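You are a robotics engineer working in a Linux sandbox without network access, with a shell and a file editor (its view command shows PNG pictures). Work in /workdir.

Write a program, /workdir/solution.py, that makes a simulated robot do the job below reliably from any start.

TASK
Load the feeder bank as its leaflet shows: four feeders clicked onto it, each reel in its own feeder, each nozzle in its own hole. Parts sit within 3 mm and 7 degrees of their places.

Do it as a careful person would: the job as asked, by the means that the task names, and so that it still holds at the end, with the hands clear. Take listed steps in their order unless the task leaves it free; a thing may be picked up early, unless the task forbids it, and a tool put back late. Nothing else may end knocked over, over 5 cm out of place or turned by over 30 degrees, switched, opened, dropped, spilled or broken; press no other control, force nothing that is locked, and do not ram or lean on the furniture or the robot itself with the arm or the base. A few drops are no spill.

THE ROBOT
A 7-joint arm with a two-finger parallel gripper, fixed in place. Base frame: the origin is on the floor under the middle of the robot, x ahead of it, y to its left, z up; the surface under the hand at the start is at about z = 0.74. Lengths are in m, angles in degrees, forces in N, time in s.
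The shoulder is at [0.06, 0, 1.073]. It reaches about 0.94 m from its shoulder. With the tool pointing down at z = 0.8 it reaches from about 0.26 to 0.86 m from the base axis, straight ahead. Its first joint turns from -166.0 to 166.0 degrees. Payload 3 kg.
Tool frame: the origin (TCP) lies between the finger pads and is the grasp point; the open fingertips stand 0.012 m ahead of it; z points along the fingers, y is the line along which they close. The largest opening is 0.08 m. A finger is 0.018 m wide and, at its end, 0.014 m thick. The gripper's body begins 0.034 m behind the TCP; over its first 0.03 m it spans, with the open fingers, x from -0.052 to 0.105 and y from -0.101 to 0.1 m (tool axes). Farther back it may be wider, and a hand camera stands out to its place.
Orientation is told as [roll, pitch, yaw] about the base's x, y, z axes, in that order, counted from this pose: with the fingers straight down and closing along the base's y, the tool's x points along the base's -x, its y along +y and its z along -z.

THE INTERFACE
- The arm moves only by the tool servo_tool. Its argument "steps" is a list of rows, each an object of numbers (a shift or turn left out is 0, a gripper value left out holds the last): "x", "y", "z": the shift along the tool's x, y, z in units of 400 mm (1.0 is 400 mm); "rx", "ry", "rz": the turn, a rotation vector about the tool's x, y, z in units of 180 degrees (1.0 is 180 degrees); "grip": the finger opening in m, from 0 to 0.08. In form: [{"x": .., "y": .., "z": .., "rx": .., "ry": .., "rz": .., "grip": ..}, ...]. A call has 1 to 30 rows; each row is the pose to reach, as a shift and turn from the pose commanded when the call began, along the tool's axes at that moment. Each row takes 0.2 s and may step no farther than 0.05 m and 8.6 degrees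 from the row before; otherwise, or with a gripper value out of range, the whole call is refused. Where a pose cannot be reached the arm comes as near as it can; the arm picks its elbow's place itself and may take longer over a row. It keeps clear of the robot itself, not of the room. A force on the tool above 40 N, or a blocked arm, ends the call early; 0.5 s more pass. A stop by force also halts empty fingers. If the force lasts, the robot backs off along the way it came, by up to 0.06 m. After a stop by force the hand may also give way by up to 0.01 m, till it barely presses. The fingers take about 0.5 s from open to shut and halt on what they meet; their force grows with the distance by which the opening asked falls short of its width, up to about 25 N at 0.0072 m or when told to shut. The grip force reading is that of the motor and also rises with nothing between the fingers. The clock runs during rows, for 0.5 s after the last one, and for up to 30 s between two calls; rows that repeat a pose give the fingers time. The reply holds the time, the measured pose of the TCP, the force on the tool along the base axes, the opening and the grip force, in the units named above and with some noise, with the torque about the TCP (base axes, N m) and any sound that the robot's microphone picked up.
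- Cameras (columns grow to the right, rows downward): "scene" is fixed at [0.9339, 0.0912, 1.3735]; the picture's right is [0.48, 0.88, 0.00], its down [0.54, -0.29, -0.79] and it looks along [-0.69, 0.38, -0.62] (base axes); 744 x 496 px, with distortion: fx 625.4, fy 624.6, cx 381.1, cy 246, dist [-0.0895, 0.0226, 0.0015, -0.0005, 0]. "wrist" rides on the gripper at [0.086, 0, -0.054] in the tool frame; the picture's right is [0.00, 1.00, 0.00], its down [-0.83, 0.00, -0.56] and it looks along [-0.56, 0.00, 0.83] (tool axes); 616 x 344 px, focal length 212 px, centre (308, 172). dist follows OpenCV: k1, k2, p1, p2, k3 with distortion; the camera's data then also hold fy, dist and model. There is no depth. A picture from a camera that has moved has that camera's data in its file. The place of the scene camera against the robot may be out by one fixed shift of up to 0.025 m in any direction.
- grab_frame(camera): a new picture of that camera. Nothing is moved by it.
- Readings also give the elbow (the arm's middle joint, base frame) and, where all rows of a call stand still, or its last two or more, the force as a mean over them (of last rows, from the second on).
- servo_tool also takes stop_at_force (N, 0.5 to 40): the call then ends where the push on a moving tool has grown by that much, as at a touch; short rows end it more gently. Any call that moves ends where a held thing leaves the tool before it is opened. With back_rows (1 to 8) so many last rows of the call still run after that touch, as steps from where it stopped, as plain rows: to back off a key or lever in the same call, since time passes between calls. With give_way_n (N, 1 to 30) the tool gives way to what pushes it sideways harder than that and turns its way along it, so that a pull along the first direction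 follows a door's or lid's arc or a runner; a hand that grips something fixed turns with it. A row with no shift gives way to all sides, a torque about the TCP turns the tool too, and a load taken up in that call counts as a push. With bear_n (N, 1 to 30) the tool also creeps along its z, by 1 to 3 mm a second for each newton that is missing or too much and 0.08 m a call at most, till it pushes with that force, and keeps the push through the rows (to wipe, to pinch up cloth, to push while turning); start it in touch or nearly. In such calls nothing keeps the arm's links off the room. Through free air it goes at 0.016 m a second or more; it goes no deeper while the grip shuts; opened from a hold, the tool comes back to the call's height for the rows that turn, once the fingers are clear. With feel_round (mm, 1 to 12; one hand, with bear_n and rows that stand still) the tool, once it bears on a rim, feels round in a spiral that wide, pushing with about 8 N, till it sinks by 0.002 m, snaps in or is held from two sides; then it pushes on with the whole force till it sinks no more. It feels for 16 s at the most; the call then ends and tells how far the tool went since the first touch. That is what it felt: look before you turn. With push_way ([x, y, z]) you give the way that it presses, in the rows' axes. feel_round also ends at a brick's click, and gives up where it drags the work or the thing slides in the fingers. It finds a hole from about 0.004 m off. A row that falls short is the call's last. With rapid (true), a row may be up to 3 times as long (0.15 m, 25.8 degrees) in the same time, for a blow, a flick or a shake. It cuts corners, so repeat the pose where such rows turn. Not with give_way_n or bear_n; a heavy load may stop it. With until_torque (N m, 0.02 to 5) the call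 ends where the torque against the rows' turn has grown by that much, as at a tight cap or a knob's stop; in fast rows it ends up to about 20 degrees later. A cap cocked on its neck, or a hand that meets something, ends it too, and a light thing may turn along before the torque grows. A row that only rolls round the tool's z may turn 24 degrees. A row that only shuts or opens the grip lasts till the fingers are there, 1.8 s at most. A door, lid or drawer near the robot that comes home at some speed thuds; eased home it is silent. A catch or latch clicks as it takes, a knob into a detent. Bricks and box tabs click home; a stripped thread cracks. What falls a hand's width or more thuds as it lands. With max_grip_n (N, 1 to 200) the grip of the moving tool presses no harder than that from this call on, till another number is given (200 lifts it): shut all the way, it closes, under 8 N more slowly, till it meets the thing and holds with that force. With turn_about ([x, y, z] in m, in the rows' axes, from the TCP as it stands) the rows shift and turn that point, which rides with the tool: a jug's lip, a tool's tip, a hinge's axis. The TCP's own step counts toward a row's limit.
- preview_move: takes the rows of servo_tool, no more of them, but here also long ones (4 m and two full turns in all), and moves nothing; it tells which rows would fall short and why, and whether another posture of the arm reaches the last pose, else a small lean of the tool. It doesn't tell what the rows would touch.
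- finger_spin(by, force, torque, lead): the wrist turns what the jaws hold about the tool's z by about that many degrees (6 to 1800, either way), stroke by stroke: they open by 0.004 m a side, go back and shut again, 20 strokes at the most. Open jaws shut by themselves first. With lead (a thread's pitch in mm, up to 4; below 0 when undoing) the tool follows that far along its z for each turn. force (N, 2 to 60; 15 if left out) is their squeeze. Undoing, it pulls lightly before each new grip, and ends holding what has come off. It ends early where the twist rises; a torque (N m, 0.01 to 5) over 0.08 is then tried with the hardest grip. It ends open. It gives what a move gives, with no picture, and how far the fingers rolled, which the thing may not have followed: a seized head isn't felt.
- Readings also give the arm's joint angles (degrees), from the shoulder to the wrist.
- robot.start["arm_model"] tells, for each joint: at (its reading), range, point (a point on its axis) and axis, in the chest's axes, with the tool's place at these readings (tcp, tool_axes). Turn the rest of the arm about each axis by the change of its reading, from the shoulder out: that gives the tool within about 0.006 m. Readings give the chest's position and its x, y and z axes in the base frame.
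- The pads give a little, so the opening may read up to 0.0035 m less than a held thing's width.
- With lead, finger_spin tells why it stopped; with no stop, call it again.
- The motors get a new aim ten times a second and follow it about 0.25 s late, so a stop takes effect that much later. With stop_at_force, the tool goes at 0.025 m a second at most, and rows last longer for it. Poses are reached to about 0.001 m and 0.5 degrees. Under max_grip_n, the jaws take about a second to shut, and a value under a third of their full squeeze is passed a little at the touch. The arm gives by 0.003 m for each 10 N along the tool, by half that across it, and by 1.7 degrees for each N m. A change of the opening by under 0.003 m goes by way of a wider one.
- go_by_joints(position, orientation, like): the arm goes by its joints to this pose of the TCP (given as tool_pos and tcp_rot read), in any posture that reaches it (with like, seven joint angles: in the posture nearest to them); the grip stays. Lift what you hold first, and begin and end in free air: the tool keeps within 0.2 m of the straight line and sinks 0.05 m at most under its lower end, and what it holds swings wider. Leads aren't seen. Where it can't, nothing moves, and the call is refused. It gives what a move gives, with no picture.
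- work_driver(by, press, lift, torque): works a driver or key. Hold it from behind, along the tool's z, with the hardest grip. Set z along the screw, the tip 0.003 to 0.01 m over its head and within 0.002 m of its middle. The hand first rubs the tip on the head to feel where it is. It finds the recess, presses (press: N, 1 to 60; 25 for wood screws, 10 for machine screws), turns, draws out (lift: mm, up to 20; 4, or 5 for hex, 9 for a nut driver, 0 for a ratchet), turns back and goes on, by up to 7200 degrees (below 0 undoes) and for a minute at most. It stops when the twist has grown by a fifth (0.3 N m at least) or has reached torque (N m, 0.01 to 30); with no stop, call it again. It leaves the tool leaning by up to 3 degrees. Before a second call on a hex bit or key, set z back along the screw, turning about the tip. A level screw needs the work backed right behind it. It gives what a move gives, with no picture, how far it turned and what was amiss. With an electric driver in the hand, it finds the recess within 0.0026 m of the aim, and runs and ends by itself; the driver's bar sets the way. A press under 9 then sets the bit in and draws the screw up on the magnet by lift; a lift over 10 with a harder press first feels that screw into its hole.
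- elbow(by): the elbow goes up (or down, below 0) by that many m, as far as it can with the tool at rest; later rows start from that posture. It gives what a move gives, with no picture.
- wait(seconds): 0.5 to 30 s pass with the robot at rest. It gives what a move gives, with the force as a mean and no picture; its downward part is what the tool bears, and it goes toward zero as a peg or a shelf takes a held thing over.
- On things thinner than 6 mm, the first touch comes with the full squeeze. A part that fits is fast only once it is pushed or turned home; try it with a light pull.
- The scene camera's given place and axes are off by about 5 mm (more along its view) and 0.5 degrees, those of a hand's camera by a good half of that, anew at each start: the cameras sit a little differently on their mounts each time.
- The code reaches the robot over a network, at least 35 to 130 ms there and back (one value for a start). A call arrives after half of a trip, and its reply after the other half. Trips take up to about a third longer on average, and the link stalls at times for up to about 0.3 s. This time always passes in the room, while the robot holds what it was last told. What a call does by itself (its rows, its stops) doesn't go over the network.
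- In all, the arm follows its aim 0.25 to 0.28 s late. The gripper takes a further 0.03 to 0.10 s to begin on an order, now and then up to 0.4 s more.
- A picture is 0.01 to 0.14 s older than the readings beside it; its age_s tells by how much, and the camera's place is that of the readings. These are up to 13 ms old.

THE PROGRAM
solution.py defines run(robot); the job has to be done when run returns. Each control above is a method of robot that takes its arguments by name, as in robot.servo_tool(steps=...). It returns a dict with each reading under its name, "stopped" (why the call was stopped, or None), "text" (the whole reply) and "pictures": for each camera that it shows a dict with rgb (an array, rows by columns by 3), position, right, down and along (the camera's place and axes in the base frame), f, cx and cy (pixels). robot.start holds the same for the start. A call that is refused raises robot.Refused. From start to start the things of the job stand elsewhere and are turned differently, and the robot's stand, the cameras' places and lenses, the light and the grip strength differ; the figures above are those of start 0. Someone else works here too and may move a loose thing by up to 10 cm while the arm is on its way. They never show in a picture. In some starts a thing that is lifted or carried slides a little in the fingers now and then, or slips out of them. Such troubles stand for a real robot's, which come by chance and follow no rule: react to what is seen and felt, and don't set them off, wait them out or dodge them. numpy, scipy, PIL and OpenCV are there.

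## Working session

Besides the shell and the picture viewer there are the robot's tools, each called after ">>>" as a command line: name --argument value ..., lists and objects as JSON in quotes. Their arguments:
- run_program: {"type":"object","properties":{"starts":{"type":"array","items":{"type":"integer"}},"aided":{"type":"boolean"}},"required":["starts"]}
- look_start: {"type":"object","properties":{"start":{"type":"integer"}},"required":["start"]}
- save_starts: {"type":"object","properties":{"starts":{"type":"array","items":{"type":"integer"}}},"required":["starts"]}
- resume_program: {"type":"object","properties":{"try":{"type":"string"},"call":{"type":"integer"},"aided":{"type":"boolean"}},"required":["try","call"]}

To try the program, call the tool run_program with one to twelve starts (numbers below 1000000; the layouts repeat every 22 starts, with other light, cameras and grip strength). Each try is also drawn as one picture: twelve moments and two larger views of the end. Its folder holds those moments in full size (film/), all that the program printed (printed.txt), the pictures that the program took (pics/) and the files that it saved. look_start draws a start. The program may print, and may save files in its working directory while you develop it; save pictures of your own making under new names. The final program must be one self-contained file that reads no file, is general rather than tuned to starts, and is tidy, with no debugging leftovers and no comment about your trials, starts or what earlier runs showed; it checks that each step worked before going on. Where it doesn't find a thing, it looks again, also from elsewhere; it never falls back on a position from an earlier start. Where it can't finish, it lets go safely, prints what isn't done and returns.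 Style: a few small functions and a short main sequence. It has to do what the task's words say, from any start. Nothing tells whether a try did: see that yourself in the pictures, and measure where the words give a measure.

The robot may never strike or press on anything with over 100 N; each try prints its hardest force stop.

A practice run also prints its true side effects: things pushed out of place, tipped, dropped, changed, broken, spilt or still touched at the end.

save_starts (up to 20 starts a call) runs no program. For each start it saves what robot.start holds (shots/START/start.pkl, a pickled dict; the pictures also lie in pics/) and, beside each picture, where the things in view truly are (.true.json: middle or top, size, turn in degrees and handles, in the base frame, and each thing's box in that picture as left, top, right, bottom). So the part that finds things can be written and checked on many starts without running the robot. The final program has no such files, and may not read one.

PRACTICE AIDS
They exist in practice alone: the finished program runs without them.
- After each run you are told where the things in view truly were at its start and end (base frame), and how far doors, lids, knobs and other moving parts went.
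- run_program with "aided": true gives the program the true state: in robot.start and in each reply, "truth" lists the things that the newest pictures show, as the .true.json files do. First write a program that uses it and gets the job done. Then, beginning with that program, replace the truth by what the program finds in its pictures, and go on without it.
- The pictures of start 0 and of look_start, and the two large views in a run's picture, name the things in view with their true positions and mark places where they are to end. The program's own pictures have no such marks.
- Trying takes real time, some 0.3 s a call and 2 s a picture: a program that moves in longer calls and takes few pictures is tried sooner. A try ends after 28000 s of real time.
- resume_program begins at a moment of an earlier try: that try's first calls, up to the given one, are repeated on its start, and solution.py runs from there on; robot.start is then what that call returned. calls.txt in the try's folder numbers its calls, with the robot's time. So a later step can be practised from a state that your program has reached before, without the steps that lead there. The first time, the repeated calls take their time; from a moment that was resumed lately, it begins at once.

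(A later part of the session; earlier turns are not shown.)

```bash
cd /workdir; cat dev/trace.py dat.py
```

```text
# ---- development tracing (not part of the final program)
import pickle, time, traceback, functools
_log = open("log.txt", "w"); _st = {"t": 0, "n": 0, "truth": [], "snaps": []}
def _L(*a): print(f"{_st['n']:4d} {_st['t']:6.1f}", *a, file=_log, flush=True)
def _v(x, d=1): return "[" + " ".join(f"{v:.{d}f}" for v in np.ravel(x)) + "]"
def _p(P): return _v(P[:3, 3] * 1000) + f" yaw{heading(P[:3, 1]) - 90:.1f} up{_v(P[2, :3], 2)}"
def _true(thing):
    key = {"feeder": "tape feeder", "reel": "mini reel", "nozzle": "placer nozzle", "bank": "feeder bank"}.get(thing.kind, thing.name)
    c = apply(thing.pose, {"feeder": [0, 0, .019], "nozzle": [0, 0, .016], "bank": [0, 0, -.011]}.get(thing.kind, [0, 0, 0]))
    ts = [t for t in _st["truth"] if t["name"] == key]
    if not ts: return ""
    t = min(ts, key=lambda t: np.linalg.norm(t["centre"] - c))
    return f"TRUE{_v((t['centre'] - c) @ thing.pose[:3, :3] * 1000)} yaw{t['yaw']} tilt{t['tilt']}"
class _Spy:
    def __init__(s, r): s.r, s.start, s.Refused = r, r.start, r.Refused
    def __getattr__(s, name):
        def call(**k):
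            _st["n"] += 1
            try: g = getattr(s.r, name)(**k)
            except s.Refused as e: _L("REFUSED", name, str(e)[:200]); raise
            _st["t"] = g.get("t", _st["t"])
            if name == "grab_frame":
                _st["truth"] = g.get("truth", []); _st["pic"] = g["pictures"]["wrist"]; return g
            heard = re.findall("heard.*", g["text"]); F = np.linalg.norm(g["force"])
            off = np.abs(np.subtract(k["like"], g["joint angles"])).max() if "like" in k else 0
            if heard or g["stopped"] or F > 4.5 or "bear_n" in k or off > 12:
                _L("   .", name[:5], _v(np.array(g["tool_pos"]) * 1000), "F", _v(g["force"]), "w", g["gripper_width"], heard, (g["stopped"] or "")[:110], f"posture off {off:.0f}" if off > 12 else "")
            return g
        return call
def _wrap(owner, name, before=None, after=None):
    f = owner[name] if isinstance(owner, dict) else getattr(owner, name)
    def g(*a, **k):
        if before: before(*a, **k)
        try: r = f(*a, **k)
        except Trouble as e:
            if not hasattr(e, "told"): e.told = 1; _L("TROUBLE", name, e, [x.name for x in traceback.extract_tb(e.__traceback__) if x.name != "g"])
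            raise
        if after: after(r, *a, **k)
        return r
    owner.__setitem__(name, g) if isinstance(owner, dict) else setattr(owner, name, g)
def _move(tag):
    def f(scene, m):
        g = m.grasp.pose; H = m.thing.pose @ g; G = m.goal @ g
        _L(tag, m.thing.name, f"cost {m.cost:.1f} w{m.grasp.width * 1000:.0f} g{_v(g[:3, 3] * 1000, 0)} lean {np.degrees(np.arccos(min(1, -H[2, 2]))):.0f}/{np.degrees(np.arccos(min(1, -G[2, 2]))):.0f} to", _v(m.goal[:3, 3] * 1000, 0), f"cpu{time.process_time():.0f}")
    return f
_fit0 = fit
def fit(thing, views, *a, **k):
    P = thing.pose; r = _fit0(thing, views, *a, **k)
    if len(views) == 1:
        E = inv(P) @ thing.pose; _L("   fit", thing.name, "hand" if "frame" in k else "", f"{r:.2f}/{thing.in_view}", _v(E[:3, 3] * 1000), _v(rotvec(E)), _true(thing))
    return r
def _snapped(view, scene):
    _st["snaps"].append(dict(n=_st["n"], pic={k: v for k, v in _st["pic"].items() if k != "rgb"}, jpg=cv2.imencode(".png", _st["pic"]["rgb"])[1], hand=scene.arm.pose, opening=scene.arm.opening,
        things=[(t.name, t.pose) for t in scene.things], truth=_st["truth"], mat=scene.mat, mount=scene.mount))
def _surveyed(r, scene):
    _L("SURVEY", len(scene.views), "views; missing", scene.missing(), f"cpu{time.process_time():.0f}", *[f"{t.name[:3]}{t.kind[0]}:{t.support:.2f}" for t in scene.things])
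    pickle.dump(dict(things=[(t.name, t.pose) for t in scene.things], mat=scene.map.window("mat", 0, 0, 0).copy(), corner=scene.map.corner,
        start={k: v for k, v in scene.arm.robot.start.items() if k != "pictures"}), open(f"world{_st['n']:04d}.pkl", "wb"))
_wrap(globals(), "mount", _move("MOUNT")); _wrap(globals(), "set_aside", _move("ASIDE")); _wrap(globals(), "fill"); _wrap(globals(), "free_nozzles")
_wrap(globals(), "let_go", lambda s: _L("LET GO", s.arm.held and s.arm.held.name))
_wrap(Scene, "snap", None, _snapped); _wrap(Scene, "survey", None, _surveyed)
_wrap(Scene, "calibrate", None, lambda r, s: _L("mount", _v(s.mount[:3, 3] * 1000), _v(rotvec(s.mount), 2), "bank", _p(s.bank.pose), f"{s.bank.support:.2f}"))
_run = run
def run(robot):
    try: _run(_Spy(robot))
    finally: _L("END", f"cpu{time.process_time():.0f}"); pickle.dump(_st["snaps"], open("snaps.pkl", "wb"))
import pickle,glob,time,sys,numpy as np
for f in 'geo boxes kin arm shapes see scene plan job'.split(): exec(compile(open(f'/workdir/dev/{f}.py').read(),f,'exec'))
np.set_printoptions(precision=2,suppress=True,linewidth=200)
def runs(pat='008_*'): return sorted(glob.glob('/workdir/runs/'+pat),key=lambda r:int(r.split('start')[-1]))
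def data(r): return pickle.load(open(r+'/data.pkl','rb'))
def TP(t,top=False): return shift(t['centre'][0],t['centre'][1],t['foot_top_z'][1] if top else t['centre'][2])@turn(z=t['yaw'])
def named(d,n): return [t for t in d['truth'] if t['name']==n]
def tool_of(r):
    T=shift(*r['tool_pos']); T[:3,:3]=Rotation.from_euler('xyz',r['tcp_rot'],degrees=True).as_matrix(); return T@DOWN
def views(d):
    mat=mat_colour(d['views'][1][1]['rgb']); V={}
    for n,p,r in d['views']:
        V[n]=View(p,[tool_of(r)@b for b in fingers(r['gripper_width'])],mat); V[n].rgb=p['rgb']
    return V
def draw(view,things,s=2,others=(),reach=1.5):
    im=cv2.resize((255*(view.rgb[...,::-1]/255.)**.8).astype('u1'),None,fx=s,fy=s,interpolation=cv2.INTER_CUBIC)
    im[cv2.resize(np.isnan(view.images['light']).astype('u1'),None,fx=s,fy=s,interpolation=0)>0]//=2
    for t in things:
        r=edges(t,view,[b for o in list(things)+list(others) if o is not t for b in o.boxes()],reach*MM)
        for p,row in zip(view.project(r[:,:3]),r):
            ok=abs(row[6])<max(row[8],MM) and row[7]>.4
            cv2.circle(im,tuple((((p+.5)*s-.5)*16).astype(int).tolist()),14,(255,0,255) if ok else (0,255,255),-1,cv2.LINE_AA,4)
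    return im
def show(ims,out,cols=2):
    ims=list(ims)
    while len(ims)%cols: ims.append(ims[0]*0)
    cv2.imwrite(out,np.vstack([np.hstack(ims[k:k+cols]) for k in range(0,len(ims),cols)]))
def calib(d,V):
    S=[v for n,v in V.items() if n[:2] in('s0','s1') or n[0]=='c']
    t=Thing('bank',TP(named(d,'feeder bank')[0],1))
    fit(t,S,[],FLAT,10,(5,5,8,.5,.5,.5)); fit(t,S,[],FLAT,3,(5,5,8,.5,.5,.5))
    M=inv(S[0].given)@S[0].pose
    for v in V.values(): v.pose=v.given@M
    return t
def truths(d):
    out=[]
    R=named(d,'mini reel'); R=sorted(R,key=lambda t:(inv(TP(R[0]))@TP(t))[0,3])
    for t,n in zip(R,('white','yellow','blue','red')): out.append((n+' reel',TP(t)))
    for t in named(d,'placer nozzle'): out.append(('nozzle',TP(t)@shift(z=-.016)))
    for t in named(d,'tape feeder'): out.append(('feeder',TP(t)@shift(y=.001,z=-.019) if t['tilt']<20 else TP(t)))
    for n in('feeder stand','reel stand'): out+=[(n,TP(t,1)) for t in named(d,n)]
    for t in d['truth']:
        if 'leaflet' in t['name']: out.append(('leaflet',shift(*t['centre'][:2],.74)@turn(z=t['yaw'])@shift(y=-.0965)))
    return out
def err(T,t):
    c=[P for n,P in T if n in t.name and (n!='feeder' or t.name=='feeder')]
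    if not c: return np.zeros(4)+999
    P=min(c,key=lambda P:np.linalg.norm((P-t.pose)[:3,3])); E=inv(P)@t.pose
    return np.r_[E[:3,3]*1000,(heading(E[:3,1])-90+90)%180-90]
def world(d,V):
    S=[v for n,v in V.items() if n[:2] in('s0','s1') or n[0]=='c']; bank=calib(d,V); T=truths(d); things=[bank]
    for n,P in T:
        if n=='nozzle':
            c=[Thing(k+' nozzle',P) for k in('green','orange')]; things.append(max(c,key=lambda t:fit(t,S,[])))
        elif n=='feeder' and P[2,2]>.9 and abs(P[2,3]-.753)>.0004 and P[2,3]<.7526:
            c=[Thing(n,shift(*P[:2,3],.74)@turn(z=heading(P[:3,0])+y+e)@SHAPES[n].rests[k]@shift(z=-.019)) for y in(0,180) for k,e in((1,-7),(2,7),(1,7),(2,-7))]
            things.append(max(c,key=lambda t:fit(t,S,[],(20,20,2,5,5,15))))
        else: things.append(Thing(n,P))
    return things
def rest_of(things,t): return [b for x in things if x is not t for b in x.boxes()]
def snaps(run):
    S=pickle.load(open(f'/workdir/runs/{run}/snaps.pkl','rb'))
    return {s['n']:s for s in S}
def sview(s,mount=None):
    rgb=cv2.imdecode(s['jpg'],1); v=View(dict(s['pic'],rgb=rgb),[s['hand']@b for b in fingers(s['opening'])],s['mat']); v.rgb=rgb
    M=s['mount'] if mount is None else mount
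    if M is not None: v.pose=v.given@M
    return v
def sthings(s): return [Thing(*t) for t in s['things']]
def wload(run,n): 
    w=pickle.load(open(f'/workdir/runs/{run}/world{n:04d}.pkl','rb')); w['things']=[Thing(*t) for t in w['things']]; return w
```

```bash
cd /workdir; ls runs; ls runs/014*; cat runs/014_start3/log.txt | head -230
```

```text
003_start1
004_start1
005_start1
006_start1
007_start0
007_start1
007_start10
007_start2
007_start3
007_start4
007_start5
007_start6
007_start7
007_start8
007_start9
008_start22
008_start23
008_start24
008_start27
008_start29
008_start30
008_start31
008_start33
008_start38
008_start40
008_start42
008_start43
009_start0
010_start0
011_start0
012_start0
013_start3
014_start21
014_start3
runs/014_start21:
calls.txt
film
film.png
log.txt
pics
printed.txt
snaps.pkl
solution.py
world0037.pkl
world0208.pkl
world0388.pkl
world0484.pkl
world0580.pkl
world0634.pkl
world0688.pkl
world0742.pkl
world0796.pkl
world0850.pkl
world0904.pkl
world0958.pkl
world1012.pkl

runs/014_start3:
calls.txt
film
film.png
log.txt
pics
printed.txt
snaps.pkl
solution.py
world0075.pkl
world0162.pkl
world0239.pkl
world0356.pkl
world0437.pkl
world0716.pkl
world0783.pkl
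world0804.pkl
world0825.pkl
world0846.pkl
world0867.pkl
world0888.pkl
world0909.pkl
   6    5.3    fit bank  0.91/172 [-0.5 0.1 -0.8] [-0.0 -0.1 0.9] TRUE[-4.7 -1.7 0.8] yaw-44.0 tilt0
  36   49.8 mount [-0.8 -1.2 -5.0] [0.13 0.15 0.02] bank [627.8 27.3 761.6] yaw-44.1 up[0.00 0.00 1.00] 0.94
  75  131.6 SURVEY 21 views; missing ['reel stand'] cpu89 leal:0.62 banb:0.94 fees:0.56 feef:0.53 feef:0.48 feef:0.46 feef:0.43 whir:0.66 blur:0.60 yelr:0.72 redr:0.69 gren:0.80 oran:0.86
  75  131.6 MOUNT feeder cost 0.9 w18 g[0 -5 40] lean 0/0 to [624 49 762] cpu101
  79  155.6    fit feeder  0.66/273 [-0.4 -0.6 0.1] [0.0 -0.0 0.6] TRUE[-0.9 -0.8 0.5] yaw-50.0 tilt0
  84  160.2    . go_by [470.2 90.9 807.2] F [-3.2 -0.7 9.6] w 0.0206 []  
 100  175.5    fit feeder hand 0.65/115 [0.7 -0.2 -0.6] [-0.2 0.1 0.2] TRUE[-0.8 0.3 1.1] yaw-44.0 tilt0
 101  176.6    fit bank  0.89/132 [0.3 -0.1 -0.2] [-0.0 0.0 0.0] TRUE[-0.6 -0.7 0.7] yaw-44.0 tilt0
 110  189.2    . servo [619.4 46.2 801.4] F [-1.3 -0.1 1.0] w 0.0183 ['heard: snap'] stopped in row 10: it sank and bears again, or is held from two sides; the commanded pose is now the measured  
 119  196.0    fit feeder  0.71/274 [-0.3 -0.1 0.1] [0.0 0.0 0.0] TRUE[-0.1 -0.6 0.4] yaw-44.0 tilt0
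 119  196.0 MOUNT feeder cost 3.5 w18 g[0 -45 40] lean 0/0 to [650 24 762] cpu103
 122  201.1    fit feeder  0.68/276 [-0.5 -1.0 0.1] [0.0 -0.0 0.4] TRUE[-1.0 -0.6 0.5] yaw-50.0 tilt0
 126  204.8    . go_by [417.9 91.2 811.2] F [-3.6 -1.6 12.5] w 0.0201 []  
 134  212.3    . go_by [415.7 92.1 793.3] F [-1.9 -1.1 7.1] w 0.0196 []  
 139  216.7    . go_by [416.7 90.1 811.6] F [0.1 0.6 -0.1] w 0.0197 [] the force on the tool passed its limit at 40 N (the readings are from after the stop); the commanded pose is n 
 139  216.7 TROUBLE mount the arm was stopped on its way ['mount', 'pick', 'enter', 'creep', 'jump']
 139  216.7 LET GO None
 162  246.2 SURVEY 6 views; missing [] cpu133 banb:0.92 leal:0.62 fees:0.71 rees:0.68 feef:0.53 feef:0.50 feef:0.48 feef:0.44 whir:0.67 blur:0.72 yelr:0.74 redr:0.74 gren:0.79 oran:0.88
 162  246.2 MOUNT feeder cost 3.2 w18 g[0 -45 40] lean 0/0 to [649 24 762] cpu142
 168  284.9    fit feeder  0.67/277 [0.1 -0.9 0.0] [0.0 -0.0 0.8] TRUE[-1.1 -0.9 0.2] yaw-50.0 tilt0
 172  288.6    . go_by [373.1 143.7 811.0] F [-1.2 -0.2 7.8] w 0.0218 []  
 177  292.8    . go_by [372.6 144.3 810.9] F [-2.0 -1.1 8.2] w 0.022 []  
 182  297.0    . go_by [373.1 143.2 811.1] F [-1.8 -0.4 8.2] w 0.0217 []  
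 190  303.8    . go_by [370.9 145.2 793.0] F [-2.3 -1.6 5.2] w 0.0221 []  
 191  304.8    . servo [371.9 145.3 793.5] F [0.2 0.1 -0.2] w 0.0179 [] stopped in row 1: the force on the tool passed its limit at 40 N (the readings are from after the stop); the c 
 198  312.8    fit feeder hand 0.55/66 [0.7 -1.0 -1.1] [-0.1 0.0 0.2] TRUE[-0.6 0.3 0.1] yaw-44.0 tilt1
 199  313.8    fit bank  0.85/125 [0.3 -0.5 -0.1] [0.0 -0.0 -0.1] TRUE[-1.6 -0.2 0.6] yaw-44.0 tilt0
 208  323.7    . servo [617.4 -7.8 802.7] F [-2.0 0.1 1.0] w 0.0179 ['heard: snap'] stopped in row 10: it sank and bears again, or is held from two sides; the commanded pose is now the measured  
 210  325.5    . servo [617.2 -7.6 801.4] F [1.0 0.3 -0.4] w 0.0221 ['heard: pop']  
 217  330.5    fit feeder  0.69/277 [-0.3 -0.2 0.1] [-0.0 -0.0 -0.1] TRUE[-0.4 -1.1 0.3] yaw-44.0 tilt0
 217  330.5 TROUBLE mount the feeder came loose again ['mount']
 217  330.5 LET GO None
 239  357.3 SURVEY 6 views; missing [] cpu182 banb:0.89 leal:0.67 fees:0.66 rees:0.65 feef:0.53 feef:0.50 feef:0.50 feef:0.49 whir:0.68 blur:0.70 yelr:0.72 redr:0.74 gren:0.81 oran:0.84
 239  357.3 MOUNT feeder cost 3.0 w18 g[0 -45 40] lean 0/0 to [649 24 762] cpu195
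 244  395.2    fit feeder  0.69/277 [0.5 -0.3 0.1] [-0.0 -0.0 -0.4] TRUE[-0.8 -0.7 0.3] yaw-44.0 tilt0
 253  404.6    . servo [617.5 -8.5 831.7] F [1.6 0.2 -2.6] w 0.018 ['heard: pop']  
 259  409.1    fit feeder hand 0.56/69 [0.4 -0.6 0.3] [0.2 0.0 0.1] TRUE[-0.6 0.5 -0.7] yaw-44.0 tilt0
 260  410.2    fit bank  0.84/125 [0.4 -0.3 -0.1] [-0.0 -0.0 -0.0] TRUE[-0.9 -0.9 0.5] yaw-44.0 tilt0
 269  420.0    . servo [617.4 -8.0 801.5] F [-0.5 0.7 0.1] w 0.018 ['heard: snap'] stopped in row 10: it sank and bears again, or is held from two sides; the commanded pose is now the measured  
 271  422.4    . servo [617.3 -8.1 801.6] F [-0.7 0.5 0.9] w 0.0219 ['heard: pop, snap']  
 278  427.5    fit feeder  0.68/277 [-0.3 -0.3 0.1] [-0.0 0.0 -0.2] TRUE[-1.7 -0.6 0.2] yaw-44.0 tilt0
 278  427.5 MOUNT feeder cost 1.3 w18 g[0 -5 40] lean 0/0 to [597 74 762] cpu196
 281  431.2    fit feeder  0.66/273 [0.2 -0.9 0.1] [0.0 0.0 0.1] TRUE[-1.0 -1.0 -0.1] yaw-50.0 tilt0
 296  446.1    fit feeder hand 0.67/119 [0.6 -0.5 -1.6] [-0.9 0.1 0.1] TRUE[-1.0 -0.2 1.2] yaw-44.0 tilt1
 297  447.2    fit bank  0.79/82 [-0.9 -0.3 -0.1] [0.0 0.0 -0.4] TRUE[-0.3 -0.2 0.5] yaw-44.0 tilt0
 306  457.7    . servo [593.1 71.7 801.9] F [-0.1 0.1 -0.8] w 0.0177 [] stopped in row 10: it sank and bears again, or is held from two sides; the commanded pose is now the measured  
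 306  457.7 TROUBLE mount the feeder has not clicked in ['mount', 'insert']
 306  457.7 LET GO feeder
 313  464.9    fit feeder hand 0.62/113 [0.6 0.6 -0.5] [0.4 0.1 0.1] TRUE[-0.9 -1.2 1.1] yaw-50.0 tilt0
 325  476.2    . servo [447.1 117.7 793.0] F [0.0 -0.1 -1.3] w 0.0177 [] stopped in row 7: the force on the tool changed by as much as was asked; the commanded pose now lies on the ro 
 326  477.2    . servo [447.3 117.9 792.9] F [-0.2 -0.4 -1.8] w 0.0177 [] stopped in row 2: the force on the tool changed by as much as was asked; the commanded pose now lies on the ro 
 356  512.3 SURVEY 6 views; missing [] cpu229 banb:0.90 leal:0.69 fees:0.65 rees:0.66 feef:0.53 feef:0.50 feef:0.49 feef:0.49 whir:0.67 blur:0.71 yelr:0.74 redr:0.74 gren:0.78 oran:0.87
 356  512.3 MOUNT feeder cost 1.3 w18 g[0 -5 40] lean 0/0 to [597 75 762] cpu236
 362  551.6    fit feeder  0.66/273 [0.0 -1.0 0.1] [0.0 0.0 0.2] TRUE[-0.6 -0.4 -0.0] yaw-50.0 tilt0
 377  566.4    fit feeder hand 0.69/114 [0.5 -0.1 -0.7] [-0.2 0.1 0.0] TRUE[-0.7 -0.4 0.6] yaw-44.0 tilt0
 378  567.4    fit bank  0.80/82 [-0.1 -0.1 -0.1] [0.0 0.0 -0.0] TRUE[-0.2 -0.2 0.4] yaw-44.0 tilt0
 387  577.6    . servo [592.6 71.5 802.0] F [-0.5 0.4 -0.2] w 0.0178 [] stopped in row 10: it sank and bears again, or is held from two sides; the commanded pose is now the measured  
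 387  577.6 TROUBLE mount the feeder has not clicked in ['mount', 'insert']
 387  577.6 LET GO feeder
 394  584.5    fit feeder hand 0.63/114 [0.6 0.9 -0.1] [0.7 0.1 0.1] TRUE[-0.4 -0.5 -0.0] yaw-50.0 tilt0
 406  595.0    . servo [447.6 117.8 799.2] F [-0.1 -0.8 -2.4] w 0.0178 [] stopped in row 3: the force on the tool changed by as much as was asked; the commanded pose now lies on the ro 
 407  596.0    . servo [447.3 117.7 798.8] F [-0.9 -0.1 -1.2] w 0.0178 [] stopped in row 2: the force on the tool changed by as much as was asked; the commanded pose now lies on the ro 
 437  630.0 SURVEY 6 views; missing [] cpu274 banb:0.89 leal:0.68 fees:0.64 rees:0.65 feef:0.51 feef:0.50 feef:0.49 feef:0.48 whir:0.65 blur:0.70 yelr:0.74 redr:0.76 gren:0.79 oran:0.86
 437  630.0 MOUNT feeder cost 1.3 w18 g[0 -5 40] lean 0/0 to [597 75 762] cpu284
 443  668.5    fit feeder  0.66/273 [-0.1 -1.0 0.1] [0.0 0.0 0.1] TRUE[-0.7 -0.5 0.2] yaw-50.0 tilt0
 458  683.3    fit feeder hand 0.68/113 [0.5 0.1 -1.1] [-0.3 0.1 0.0] TRUE[-1.0 -0.8 0.8] yaw-44.0 tilt0
 459  684.4    fit bank  0.79/82 [-0.5 -0.1 -0.1] [0.0 0.0 0.0] TRUE[-0.6 -0.6 0.5] yaw-44.0 tilt0
 468  694.0    . servo [592.3 71.5 801.9] F [-0.5 -0.1 -0.3] w 0.0176 ['heard: snap'] stopped in row 10: it sank and bears again, or is held from two sides; the commanded pose is now the measured  
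 477  701.9    fit feeder  0.71/274 [0.3 0.2 0.1] [0.0 0.0 -0.1] TRUE[-0.9 -0.3 0.3] yaw-44.0 tilt0
 477  701.9 MOUNT feeder cost 2.7 w18 g[0 -45 40] lean 0/0 to [674 -1 762] cpu286
 480  706.3    fit feeder  0.72/277 [-0.1 -1.4 0.1] [0.0 -0.0 0.0] TRUE[-0.8 -0.2 0.1] yaw-50.0 tilt0
 488  713.7    . servo [394.8 117.5 793.5] F [0.4 -1.3 0.7] w 0.0179 [] stopped in row 1: the force on the tool passed its limit at 40 N (the readings are from after the stop); the c 
 495  721.7    fit feeder hand 0.55/66 [0.5 -0.3 -0.7] [0.4 0.1 0.1] TRUE[-1.0 0.8 -0.1] yaw-44.0 tilt1
 496  722.7    fit bank  0.77/85 [0.3 -0.3 -0.0] [0.0 -0.0 -0.1] TRUE[-1.4 -0.3 0.4] yaw-44.0 tilt0
 505  732.5    . servo [641.7 -32.8 802.6] F [0.3 0.1 -0.1] w 0.0179 ['heard: snap'] stopped in row 10: it sank and bears again, or is held from two sides; the commanded pose is now the measured  
 507  734.6    . servo [641.9 -32.7 800.9] F [0.1 -0.8 -0.3] w 0.0219 ['heard: snap']  
 514  739.6    fit feeder  0.69/276 [-0.1 -0.4 0.1] [-0.0 0.0 -0.2] TRUE[-1.0 0.2 0.2] yaw-44.0 tilt0
 514  739.6 MOUNT white reel cost 0.1 w11 g[0 0 41] lean 0/0 to [636 64 824] cpu287
 518  743.3    fit white reel  0.55/63 [1.0 -0.6 0.0] [-0.0 0.0 0.6] TRUE[-0.4 0.2 -0.1] yaw-45.0 tilt1
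 535  759.4    fit bank  0.61/28 [-0.5 0.4 -0.0] [-0.0 -0.0 -0.2] TRUE[-0.6 -1.1 0.4] yaw-44.0 tilt0
 546  769.6    . servo [636.1 64.2 865.3] F [-0.7 1.1 0.4] w 0.011 [] stopped in row 7: the force on the tool changed by as much as was asked; the commanded pose now lies on the ro 
 555  776.6    fit white reel  0.54/61 [0.3 0.4 0.0] [0.0 0.0 0.5] TRUE[-0.5 -0.4 0.3] yaw-44.0 tilt2
 555  776.6 MOUNT blue reel cost 0.3 w11 g[0 0 41] lean 0/0 to [610 89 824] cpu288
 558  779.9    fit blue reel  0.51/63 [0.3 0.4 0.0] [0.0 -0.0 -0.2] TRUE[-0.4 -1.0 0.1] yaw-45.0 tilt1
 577  798.7    fit bank  0.60/29 [-0.8 0.4 -0.0] [-0.0 -0.0 -0.1] TRUE[-0.3 -1.1 0.4] yaw-44.0 tilt0
 588  809.1    . servo [610.4 89.3 864.7] F [0.0 0.8 -0.2] w 0.0111 [] stopped in row 7: the force on the tool changed by as much as was asked; the commanded pose now lies on the ro 
 597  815.9    fit blue reel  0.64/60 [0.6 -0.3 0.0] [0.0 0.0 -0.0] TRUE[-0.9 0.0 0.3] yaw-44.0 tilt1
 597  815.9 MOUNT yellow reel cost 0.1 w11 g[0 0 41] lean 0/0 to [688 14 824] cpu288
 600  819.4    fit yellow reel  0.64/63 [-0.2 -1.3 0.0] [-0.0 0.0 0.3] TRUE[-0.5 0.9 0.1] yaw-45.0 tilt1
 616  834.5    fit bank  0.57/27 [-0.1 0.4 -0.0] [-0.0 -0.0 -0.3] TRUE[-1.0 -1.1 0.4] yaw-44.0 tilt0
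 627  844.7    . servo [687.6 14.2 865.4] F [0.3 0.0 0.8] w 0.0112 [] stopped in row 7: the force on the tool changed by as much as was asked; the commanded pose now lies on the ro 
 636  851.7    fit yellow reel  0.71/60 [0.5 -1.5 -0.0] [-0.0 0.0 -0.3] TRUE[-1.4 1.2 0.2] yaw-44.0 tilt3
 636  851.7 MOUNT red reel cost 0.1 w11 g[0 0 41] lean 0/0 to [662 39 824] cpu289
 639  854.9    fit red reel  0.43/63 [0.4 0.3 0.0] [0.0 -0.0 -0.6] TRUE[-0.4 -1.1 0.2] yaw-45.0 tilt1
 658  873.6    fit bank  0.49/19 [-0.3 0.3 -0.0] [0.0 -0.0 -0.2] TRUE[-0.9 -1.0 0.4] yaw-44.0 tilt0
 669  883.8    . servo [661.8 38.7 865.3] F [0.6 1.3 1.6] w 0.0111 [] stopped in row 7: the force on the tool changed by as much as was asked; the commanded pose now lies on the ro 
 678  890.6    fit red reel  0.70/61 [0.3 -1.1 0.0] [0.0 0.0 0.1] TRUE[-1.1 0.6 0.2] yaw-44.0 tilt1
 678  890.6 MOUNT green nozzle cost 1.1 w8 g[0 0 32] lean 1/0 to [554 -12 751] cpu292
 682  898.3    fit green nozzle  0.57/26 [0.2 0.2 0.0] [-0.0 -0.0 0.0] TRUE[-0.5 -0.8 0.5] yaw99.0 tilt0
 692  908.4 TROUBLE mount the green nozzle is not between the fingers ['mount', 'pick', 'slide', 'note']
 692  908.4 LET GO None
 716  937.0 SURVEY 6 views; missing [] cpu326 banb:0.82 leal:0.72 fees:0.62 rees:0.65 feef:0.53 feef:0.50 feef:0.48 feef:0.48 whir:0.58 blur:0.65 yelr:0.71 redr:0.62 gren:0.70 oran:0.82
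 716  937.0 ASIDE orange nozzle cost 4.9 w8 g[0 0 32] lean 2/0 to [646 -222 740] cpu333
 723  976.9    fit orange nozzle  0.59/29 [-0.6 0.5 0.0] [-0.0 -0.0 -0.0] TRUE[-0.3 0.2 -0.1] yaw112.0 tilt0
 738  991.9    fit orange nozzle hand 0.41/13 [-0.2 -0.1 -0.6] [-0.4 -1.3 -0.0] TRUE[1.2 0.4 -1.3] yaw128.0 tilt1
 750 1002.9    . servo [646.9 -221.8 772.8] F [0.2 0.9 0.5] w 0.008 [] stopped in row 6: the force on the tool changed by as much as was asked; the commanded pose now lies on the ro 
 759 1009.9    fit orange nozzle  0.62/28 [-0.0 -0.3 0.0] [0.0 -0.0 -0.0] TRUE[-0.6 1.0 -0.0] yaw129.0 tilt0
 759 1009.9 TROUBLE fill no green nozzle can be taken to its place ['fill']
 759 1009.9 LET GO None
 783 1041.3 SURVEY 6 views; missing [] cpu370 banb:0.78 leal:0.69 fees:0.62 rees:0.64 feef:0.53 feef:0.50 feef:0.50 feef:0.47 whir:0.59 blur:0.64 yelr:0.71 redr:0.63 gren:0.71 oran:0.83
 783 1041.3 TROUBLE fill no green nozzle can be taken to its place ['fill']
 783 1041.3 LET GO None
 804 1100.3 SURVEY 6 views; missing [] cpu412 banb:0.82 leal:0.68 fees:0.63 rees:0.64 feef:0.52 feef:0.50 feef:0.49 feef:0.49 whir:0.60 blur:0.64 yelr:0.69 redr:0.64 gren:0.73 oran:0.82
 804 1100.3 TROUBLE fill no green nozzle can be taken to its place ['fill']
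 804 1100.3 LET GO None
 825 1157.7 SURVEY 6 views; missing [] cpu457 banb:0.84 leal:0.71 fees:0.61 rees:0.64 feef:0.51 feef:0.51 feef:0.51 feef:0.49 whir:0.57 blur:0.63 yelr:0.73 redr:0.65 gren:0.74 oran:0.83
 825 1157.7 TROUBLE fill no green nozzle can be taken to its place ['fill']
 825 1157.7 LET GO None
 846 1215.3 SURVEY 6 views; missing [] cpu505 banb:0.84 leal:0.73 fees:0.62 rees:0.64 feef:0.51 feef:0.50 feef:0.50 feef:0.49 whir:0.57 blur:0.64 yelr:0.72 redr:0.64 gren:0.72 oran:0.82
 846 1215.3 TROUBLE fill no green nozzle can be taken to its place ['fill']
 846 1215.3 LET GO None
 867 1274.1 SURVEY 6 views; missing [] cpu556 banb:0.83 leal:0.72 fees:0.61 rees:0.65 feef:0.53 feef:0.50 feef:0.49 feef:0.48 whir:0.57 blur:0.64 yelr:0.70 redr:0.63 gren:0.72 oran:0.83
 867 1274.1 TROUBLE fill no green nozzle can be taken to its place ['fill']
 867 1274.1 LET GO None
 888 1332.3 SURVEY 6 views; missing [] cpu608 banb:0.82 leal:0.76 fees:0.62 rees:0.64 feef:0.52 feef:0.51 feef:0.49 feef:0.49 whir:0.58 blur:0.63 yelr:0.70 redr:0.62 gren:0.75 oran:0.82
 888 1332.3 TROUBLE fill no green nozzle can be taken to its place ['fill']
 888 1332.3 LET GO None
 909 1390.5 SURVEY 6 views; missing [] cpu658 banb:0.84 leal:0.78 fees:0.61 rees:0.65 feef:0.53 feef:0.50 feef:0.50 feef:0.49 whir:0.56 blur:0.67 yelr:0.74 redr:0.64 gren:0.74 oran:0.82
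 909 1390.5 END cpu658
```

View /workdir/start0/pics/000_scene.png

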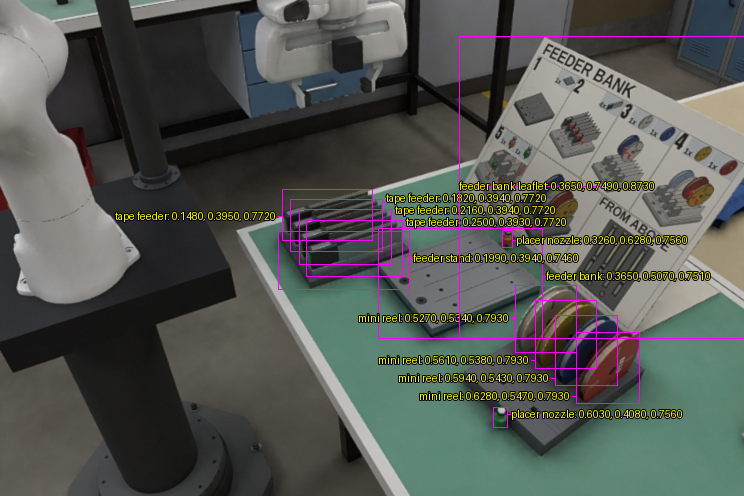

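View /workdir/runs/014_start3/film.png

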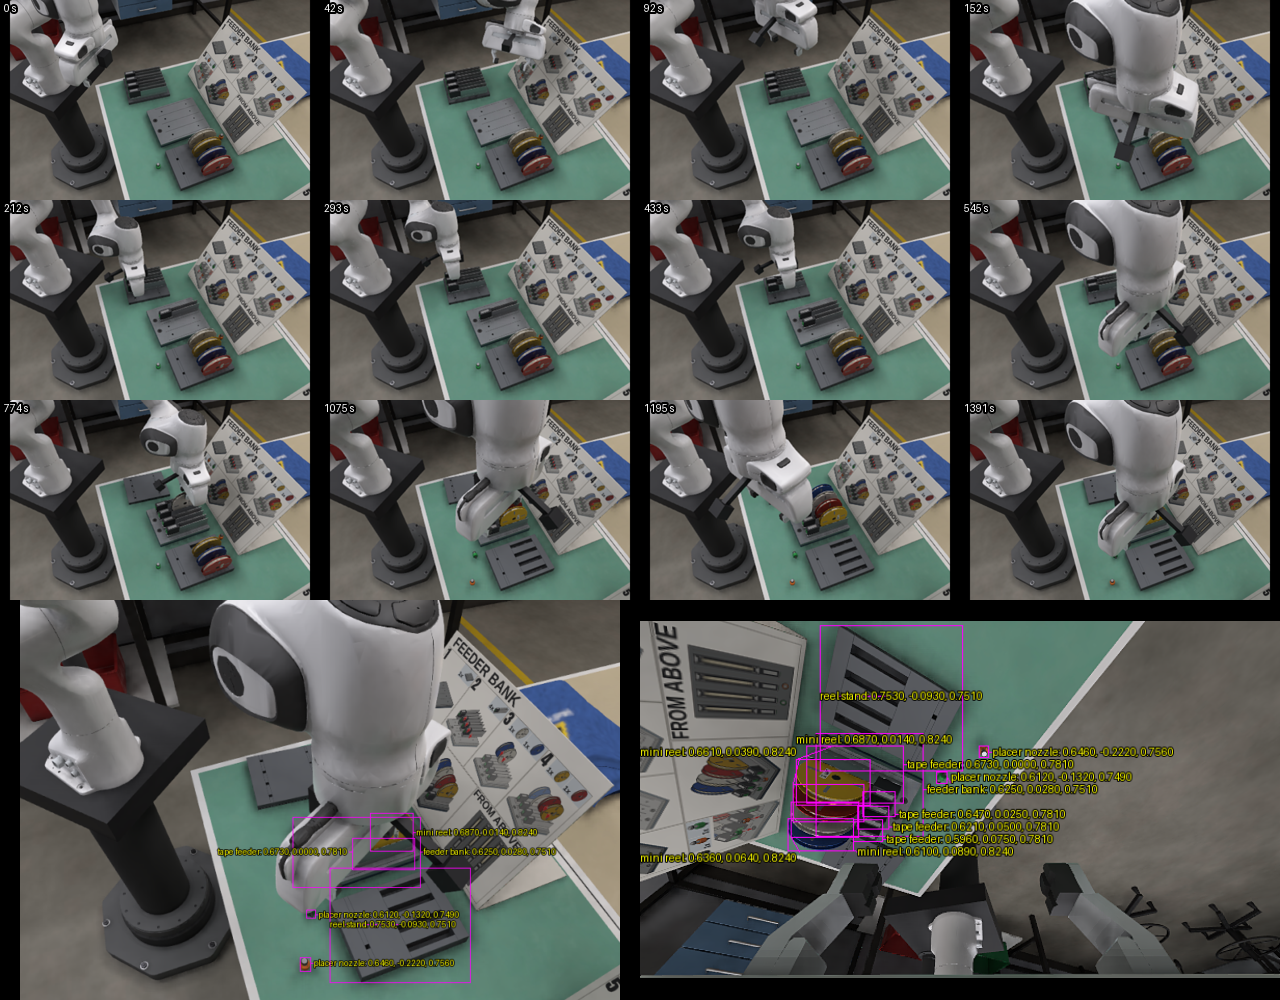

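```bash
cd /workdir; cat runs/014_start3/printed.txt | tail -20; sed -n '100,112p;186,211p;296,308p;678,695p' runs/014_start3/calls.txt | cut -c1-260; head -120 runs/014_start21/log.txt | cut -c1-220
```

```text
Looking again: the arm was stopped on its way.
Looking again: the feeder came loose again.
Looking again: the feeder has not clicked in.
Looking again: the feeder has not clicked in.
Looking again: the green nozzle is not between the fingers.
Looking again: no green nozzle can be taken to its place.
Looking again: no green nozzle can be taken to its place.
Looking again: no green nozzle can be taken to its place.
Looking again: no green nozzle can be taken to its place.
Looking again: no green nozzle can be taken to its place.
Looking again: no green nozzle can be taken to its place.
Looking again: no green nozzle can be taken to its place.
Not in place: green nozzle, orange nozzle.
100 175.6 s grab_frame
101 176.6 s go_by_joints
102 177.5 s go_by_joints
103 178.3 s go_by_joints
104 179.1 s go_by_joints
105 180.0 s go_by_joints
106 180.8 s go_by_joints
107 181.6 s go_by_joints
108 182.4 s go_by_joints
109 183.2 s go_by_joints
110 189.2 s servo_tool
111 190.0 s servo_tool
112 191.0 s servo_tool
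186 300.4 s go_by_joints
187 301.3 s go_by_joints
188 302.1 s go_by_joints
189 302.9 s go_by_joints
190 303.8 s go_by_joints
191 304.8 s servo_tool
192 306.8 s servo_tool
193 307.9 s go_by_joints
194 308.9 s go_by_joints
195 311.0 s go_by_joints
196 311.9 s go_by_joints
197 312.8 s go_by_joints
198 312.9 s grab_frame
199 313.8 s go_by_joints
200 314.7 s go_by_joints
201 315.5 s go_by_joints
202 316.3 s go_by_joints
203 317.2 s go_by_joints
204 318.0 s go_by_joints
205 318.8 s go_by_joints
206 319.6 s go_by_joints
207 320.4 s go_by_joints
208 323.7 s servo_tool
209 324.5 s servo_tool
210 325.5 s servo_tool
211 326.3 s go_by_joints
296 446.2 s grab_frame
297 447.2 s go_by_joints
298 448.1 s go_by_joints
299 449.0 s go_by_joints
300 449.8 s go_by_joints
301 450.6 s go_by_joints
302 451.4 s go_by_joints
303 452.2 s go_by_joints
304 453.1 s go_by_joints
305 453.9 s go_by_joints
306 457.7 s servo_tool
307 459.3 s servo_tool
308 460.3 s go_by_joints
678 890.7 s grab_frame
679 894.5 s servo_tool
680 896.6 s go_by_joints
681 898.3 s go_by_joints
682 898.4 s grab_frame
683 899.4 s go_by_joints
684 900.2 s go_by_joints
685 901.0 s go_by_joints
686 901.9 s go_by_joints
687 902.7 s go_by_joints
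688 903.5 s go_by_joints
689 904.3 s go_by_joints
690 905.1 s go_by_joints
691 906.4 s servo_tool
692 908.4 s servo_tool
693 911.1 s servo_tool
694 912.5 s servo_tool
695 913.6 s go_by_joints
   6    6.2    fit bank  0.85/172 [-6.8 -2.0 7.7] [0.0 -0.0 0.6] TRUE[3.5 2.8 -7.8] yaw0.0 tilt0
  37   54.0 mount [0.9 -2.8 6.9] [-0.31 -0.27 0.14] bank [475.2 481.7 761.4] yaw0.3 up[0.00 0.00 1.00] 0.91
  37   54.0 SURVEY 9 views; missing [] cpu68 leal:0.62 banb:0.91 fees:0.57 rees:0.52 feef:0.50 feef:0.43 feef:0.43 feef:0.78 whir:0.67 blur:0.61 yelr:0.77 redr:0.65 gren:0.63 oran:0.83
  37   54.0 ASIDE feeder cost 4.3 w45 g[-12 -36 22] lean 30/60 to [547 292 816] cpu76
  41   88.3    fit feeder  0.75/207 [0.1 0.3 0.0] [-0.2 0.0 -0.0] TRUE[-0.9 0.3 1.6] yaw61.0 tilt90
  56  105.6    fit feeder hand 0.43/89 [-1.7 1.5 -0.1] [0.1 -0.0 3.7] TRUE[0.5 -1.0 0.9] yaw89.0 tilt89
  68  116.3    . servo [525.1 280.1 852.9] F [-0.5 -0.1 0.3] w 0.0458 [] stopped in row 6: the force on the tool changed by as much as was asked; the commanded pose now lies on the ro 
  77  123.2    fit feeder  0.44/182 [1.5 0.1 2.6] [-0.0 1.0 -0.0] TRUE[-2.4 -0.1 -0.2] yaw89.0 tilt90
  77  123.2 MOUNT feeder cost 1.1 w18 g[0 -5 40] lean 75/15 to [457 495 761] cpu77
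  83  132.0    . go_by [418.8 152.5 919.6] F [-0.1 0.6 0.0] w 0.0318 []  posture off 15
  90  139.3    fit feeder  0.50/270 [-3.5 -0.0 0.8] [0.0 -0.4 -0.0] TRUE[1.2 -0.1 -1.0] yaw89.0 tilt90
 108  158.6    fit feeder hand 0.66/106 [-0.6 -1.4 -3.5] [-0.4 -0.1 -0.2] TRUE[0.8 0.5 2.0] yaw0.0 tilt1
 109  159.6    fit bank  0.69/73 [-0.5 -0.3 -0.1] [-0.0 0.0 0.1] TRUE[0.3 1.7 0.8] yaw0.0 tilt0
 118  169.4    . servo [457.7 490.7 803.8] F [0.7 -0.4 -1.4] w 0.0177 [] stopped in row 10: it sank and bears again, or is held from two sides; the commanded pose is now the measured  
 118  169.4 TROUBLE mount the feeder has not clicked in ['mount', 'insert']
 118  169.4 LET GO feeder
 128  181.3    fit feeder hand 0.67/103 [-0.1 5.1 1.4] [3.9 -0.0 -0.1] TRUE[0.9 -0.2 0.3] yaw89.0 tilt86
 140  192.3    . servo [499.6 290.0 821.7] F [-0.2 -0.3 0.7] w 0.0177 [] stopped in row 7: the force on the tool changed by as much as was asked; the commanded pose now lies on the ro 
 141  193.3    . servo [499.5 289.9 821.6] F [-1.1 0.2 0.4] w 0.0177 [] stopped in row 2: the force on the tool changed by as much as was asked; the commanded pose now lies on the ro 
 208  329.5 SURVEY 18 views; missing ['feeder'] cpu262 banb:0.86 leal:0.67 fees:0.66 rees:0.59 feef:0.49 feef:0.44 feef:0.43 whir:0.64 blur:0.71 yelr:0.74 redr:0.64 gren:0.60 oran:0.80
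 208  329.5 MOUNT feeder cost 0.4 w18 g[0 -5 40] lean 0/0 to [457 494 761] cpu264
 212  365.2    fit feeder  0.62/271 [-1.1 0.4 0.0] [0.0 -0.0 0.3] TRUE[0.8 0.3 0.3] yaw2.0 tilt0
 217  369.6    . go_by [356.6 487.0 806.7] F [-0.4 -0.7 7.2] w 0.0216 []  
 223  374.4    . go_by [356.1 487.2 806.8] F [-0.3 -2.8 7.4] w 0.0216 []  
 239  388.9    fit feeder hand 0.65/95 [-0.7 -0.3 -1.2] [-0.4 -0.1 -0.2] TRUE[1.1 0.9 1.6] yaw0.0 tilt0
 240  389.9    fit bank  0.87/132 [-0.9 0.2 -0.2] [-0.0 0.0 -0.0] TRUE[0.7 0.5 0.9] yaw0.0 tilt0
 249  399.3    . servo [457.2 489.7 801.6] F [-0.3 -2.0 1.6] w 0.0178 ['heard: snap'] stopped in row 10: it sank and bears again, or is held from two sides; the commanded pose is now the measured  
 258  406.1    fit feeder  0.70/271 [-0.7 0.6 0.1] [-0.0 -0.0 0.0] TRUE[0.7 0.3 0.6] yaw0.0 tilt0
 258  406.1 MOUNT feeder cost 4.0 w18 g[0 -45 44] lean 15/15 to [493 494 761] cpu266
 261  410.8    fit feeder  0.53/276 [-1.1 -0.2 0.0] [0.0 -0.0 0.5] TRUE[1.0 1.1 0.3] yaw2.0 tilt0
 276  425.1    fit feeder hand 0.48/115 [-0.4 0.1 -0.8] [-0.1 -0.0 -0.2] TRUE[0.5 1.2 1.6] yaw0.0 tilt0
 277  426.1    fit bank  0.82/141 [-0.5 0.3 -0.2] [-0.0 -0.0 -0.1] TRUE[0.4 0.4 0.9] yaw0.0 tilt0
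 286  436.3    . servo [493.6 449.2 805.7] F [-1.1 -0.7 -1.2] w 0.0177 ['heard: snap'] stopped in row 10: it sank and bears again, or is held from two sides; the commanded pose is now the measured  
 287  437.1    . servo [493.6 449.3 805.6] F [-0.2 -0.6 1.3] w 0.0177 ['heard: pop']  
 288  438.2    . servo [493.4 449.3 803.5] F [0.0 0.2 0.4] w 0.022 ['heard: snap']  
 295  443.4    fit feeder  0.59/273 [-0.9 0.3 0.1] [-0.0 -0.0 -0.1] TRUE[0.9 0.4 0.6] yaw0.0 tilt0
 295  443.4 MOUNT feeder cost 0.5 w18 g[0 -5 40] lean 0/0 to [421 494 761] cpu267
 298  446.4    fit feeder  0.67/271 [-1.0 0.5 0.0] [0.0 -0.0 0.8] TRUE[1.1 1.2 0.4] yaw2.0 tilt0
 313  460.4    fit feeder hand 0.66/93 [-0.6 0.3 -1.0] [-0.2 -0.1 -0.2] TRUE[0.8 0.6 1.8] yaw0.0 tilt1
 314  461.3    fit bank  0.74/79 [-1.1 0.6 -0.0] [-0.0 0.0 -0.1] TRUE[0.9 0.2 0.7] yaw0.0 tilt0
 323  470.8    . servo [420.9 489.0 801.5] F [0.1 1.0 -0.4] w 0.0176 ['heard: snap'] stopped in row 10: it sank and bears again, or is held from two sides; the commanded pose is now the measured  
 325  473.2    . servo [420.9 489.0 801.5] F [0.3 0.0 0.0] w 0.0219 ['heard: pop']  
 332  478.0    fit feeder  0.70/272 [-0.9 0.5 0.1] [-0.0 -0.0 0.0] TRUE[0.9 0.7 0.6] yaw0.0 tilt0
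 332  478.0 TROUBLE mount the feeder came loose again ['mount']
 332  478.0 LET GO None
 388  607.9 SURVEY 18 views; missing ['feeder'] cpu457 banb:0.79 leal:0.65 fees:0.58 rees:0.58 feef:0.47 feef:0.46 feef:0.45 whir:0.65 blur:0.68 yelr:0.75 redr:0.64 gren:0.54 oran:0.78
 388  607.9 MOUNT feeder cost 0.8 w18 g[0 -5 40] lean 0/0 to [421 494 761] cpu459
 392  642.6    fit feeder  0.70/271 [-1.0 -0.2 0.1] [-0.0 -0.0 -0.0] TRUE[1.0 1.0 0.5] yaw0.0 tilt0
 400  649.6    . servo [419.8 488.8 801.8] F [1.2 -0.6 -0.9] w 0.0178 ['heard: pop']  
 407  656.0    fit feeder hand 0.68/94 [-0.5 0.8 -1.0] [-0.2 -0.0 -0.2] TRUE[0.1 0.5 1.5] yaw0.0 tilt0
 408  657.0    fit bank  0.72/79 [-1.3 0.4 0.0] [-0.0 -0.0 0.1] TRUE[0.5 0.5 0.7] yaw0.0 tilt0
 417  666.3    . servo [420.1 488.1 801.6] F [-0.4 0.4 -0.6] w 0.0178 [] stopped in row 10: it sank and bears again, or is held from two sides; the commanded pose is now the measured  
 417  666.3 TROUBLE mount the feeder has not clicked in ['mount', 'insert']
 417  666.3 LET GO feeder
 424  672.2    fit feeder hand 0.67/93 [-0.5 0.2 -1.2] [-0.4 -0.0 -0.2] TRUE[0.5 1.1 1.1] yaw1.0 tilt0
 436  682.0    . servo [420.1 488.8 808.8] F [0.6 -1.0 -2.4] w 0.0178 [] stopped in row 2: the force on the tool changed by as much as was asked; the commanded pose now lies on the ro 
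 437  683.0    . servo [420.0 488.6 808.4] F [0.3 -0.5 -2.1] w 0.0178 [] stopped in row 2: the force on the tool changed by as much as was asked; the commanded pose now lies on the ro 
 484  767.5 SURVEY 12 views; missing [] cpu567 banb:0.78 leal:0.64 fees:0.59 rees:0.58 feef:0.47 feef:0.44 feef:0.43 whir:0.60 blur:0.67 yelr:0.73 redr:0.66 gren:0.59 oran:0.81 feef:0.50
 484  767.5 MOUNT feeder cost 0.8 w18 g[0 -5 40] lean 0/0 to [420 494 761] cpu570
 490  805.5    fit feeder  0.69/274 [-1.4 0.1 0.1] [0.0 0.0 0.1] TRUE[0.8 1.3 1.3] yaw1.0 tilt1
 505  819.0    fit feeder hand 0.66/95 [-0.7 -0.0 -0.6] [0.3 -0.1 -0.3] TRUE[0.9 1.2 1.0] yaw0.0 tilt1
 506  820.0    fit bank  0.70/78 [-1.1 0.2 -0.0] [-0.0 -0.0 0.0] TRUE[0.9 0.8 0.7] yaw0.0 tilt0
 515  828.6    . servo [420.2 489.1 801.2] F [-0.4 -1.1 0.6] w 0.0175 ['heard: snap'] stopped in row 9: it sank and bears again, or is held from two sides; the commanded pose is now the measured o 
 524  835.9    fit feeder  0.70/271 [0.0 0.5 0.1] [-0.0 -0.0 0.0] TRUE[0.9 1.0 0.6] yaw0.0 tilt0
 524  835.9 TROUBLE fill no feeder can be taken to its place ['fill']
 524  835.9 LET GO None
 580  969.9 SURVEY 18 views; missing ['feeder'] cpu763 banb:0.81 leal:0.66 fees:0.58 rees:0.58 feef:0.47 feef:0.45 feef:0.44 whir:0.65 blur:0.68 yelr:0.74 redr:0.67 gren:0.62 oran:0.79
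 580  969.9 TROUBLE fill no feeder can be taken to its place ['fill']
 580  969.9 LET GO None
 634 1126.4 SURVEY 18 views; missing ['feeder'] cpu965 banb:0.81 leal:0.67 fees:0.58 rees:0.58 feef:0.46 feef:0.45 feef:0.44 whir:0.65 blur:0.66 yelr:0.73 redr:0.67 gren:0.57 oran:0.79
 634 1126.4 TROUBLE fill no feeder can be taken to its place ['fill']
 634 1126.4 LET GO None
 688 1280.7 SURVEY 18 views; missing ['feeder'] cpu1164 banb:0.83 leal:0.67 fees:0.58 rees:0.58 feef:0.45 feef:0.44 feef:0.43 whir:0.63 blur:0.68 yelr:0.73 redr:0.62 gren:0.58 oran:0.80
 688 1280.7 TROUBLE fill no feeder can be taken to its place ['fill']
 688 1280.7 LET GO None
 742 1435.1 SURVEY 18 views; missing ['feeder'] cpu1358 banb:0.79 leal:0.68 fees:0.57 rees:0.58 feef:0.47 feef:0.45 feef:0.45 whir:0.63 blur:0.66 yelr:0.74 redr:0.67 gren:0.61 oran:0.79
 742 1435.1 TROUBLE fill no feeder can be taken to its place ['fill']
 742 1435.1 LET GO None
 796 1590.9 SURVEY 18 views; missing ['feeder'] cpu1548 banb:0.80 leal:0.66 fees:0.58 rees:0.57 feef:0.47 feef:0.45 feef:0.44 whir:0.64 blur:0.69 yelr:0.73 redr:0.63 gren:0.55 oran:0.79
 796 1590.9 TROUBLE fill no feeder can be taken to its place ['fill']
 796 1590.9 LET GO None
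 850 1745.3 SURVEY 18 views; missing ['feeder'] cpu1749 banb:0.80 leal:0.70 fees:0.58 rees:0.59 feef:0.48 feef:0.46 feef:0.45 whir:0.65 blur:0.70 yelr:0.73 redr:0.66 gren:0.60 oran:0.78
 850 1745.3 TROUBLE fill no feeder can be taken to its place ['fill']
 850 1745.3 LET GO None
 904 1903.0 SURVEY 18 views; missing ['feeder'] cpu1982 banb:0.83 leal:0.70 fees:0.59 rees:0.57 feef:0.46 feef:0.45 feef:0.45 whir:0.65 blur:0.70 yelr:0.76 redr:0.64 gren:0.60 oran:0.78
 904 1903.0 TROUBLE fill no feeder can be taken to its place ['fill']
 904 1903.0 LET GO None
 958 2055.8 SURVEY 18 views; missing ['feeder'] cpu2185 banb:0.82 leal:0.67 fees:0.56 rees:0.58 feef:0.46 feef:0.45 feef:0.44 whir:0.63 blur:0.71 yelr:0.74 redr:0.64 gren:0.60 oran:0.78
 958 2055.8 TROUBLE fill no feeder can be taken to its place ['fill']
 958 2055.8 LET GO None
1012 2211.3 SURVEY 18 views; missing ['feeder'] cpu2348 banb:0.79 leal:0.74 fees:0.57 rees:0.58 feef:0.47 feef:0.47 feef:0.46 whir:0.68 blur:0.66 yelr:0.75 redr:0.70 gren:0.62 oran:0.79
1012 2211.3 END cpu2348
```

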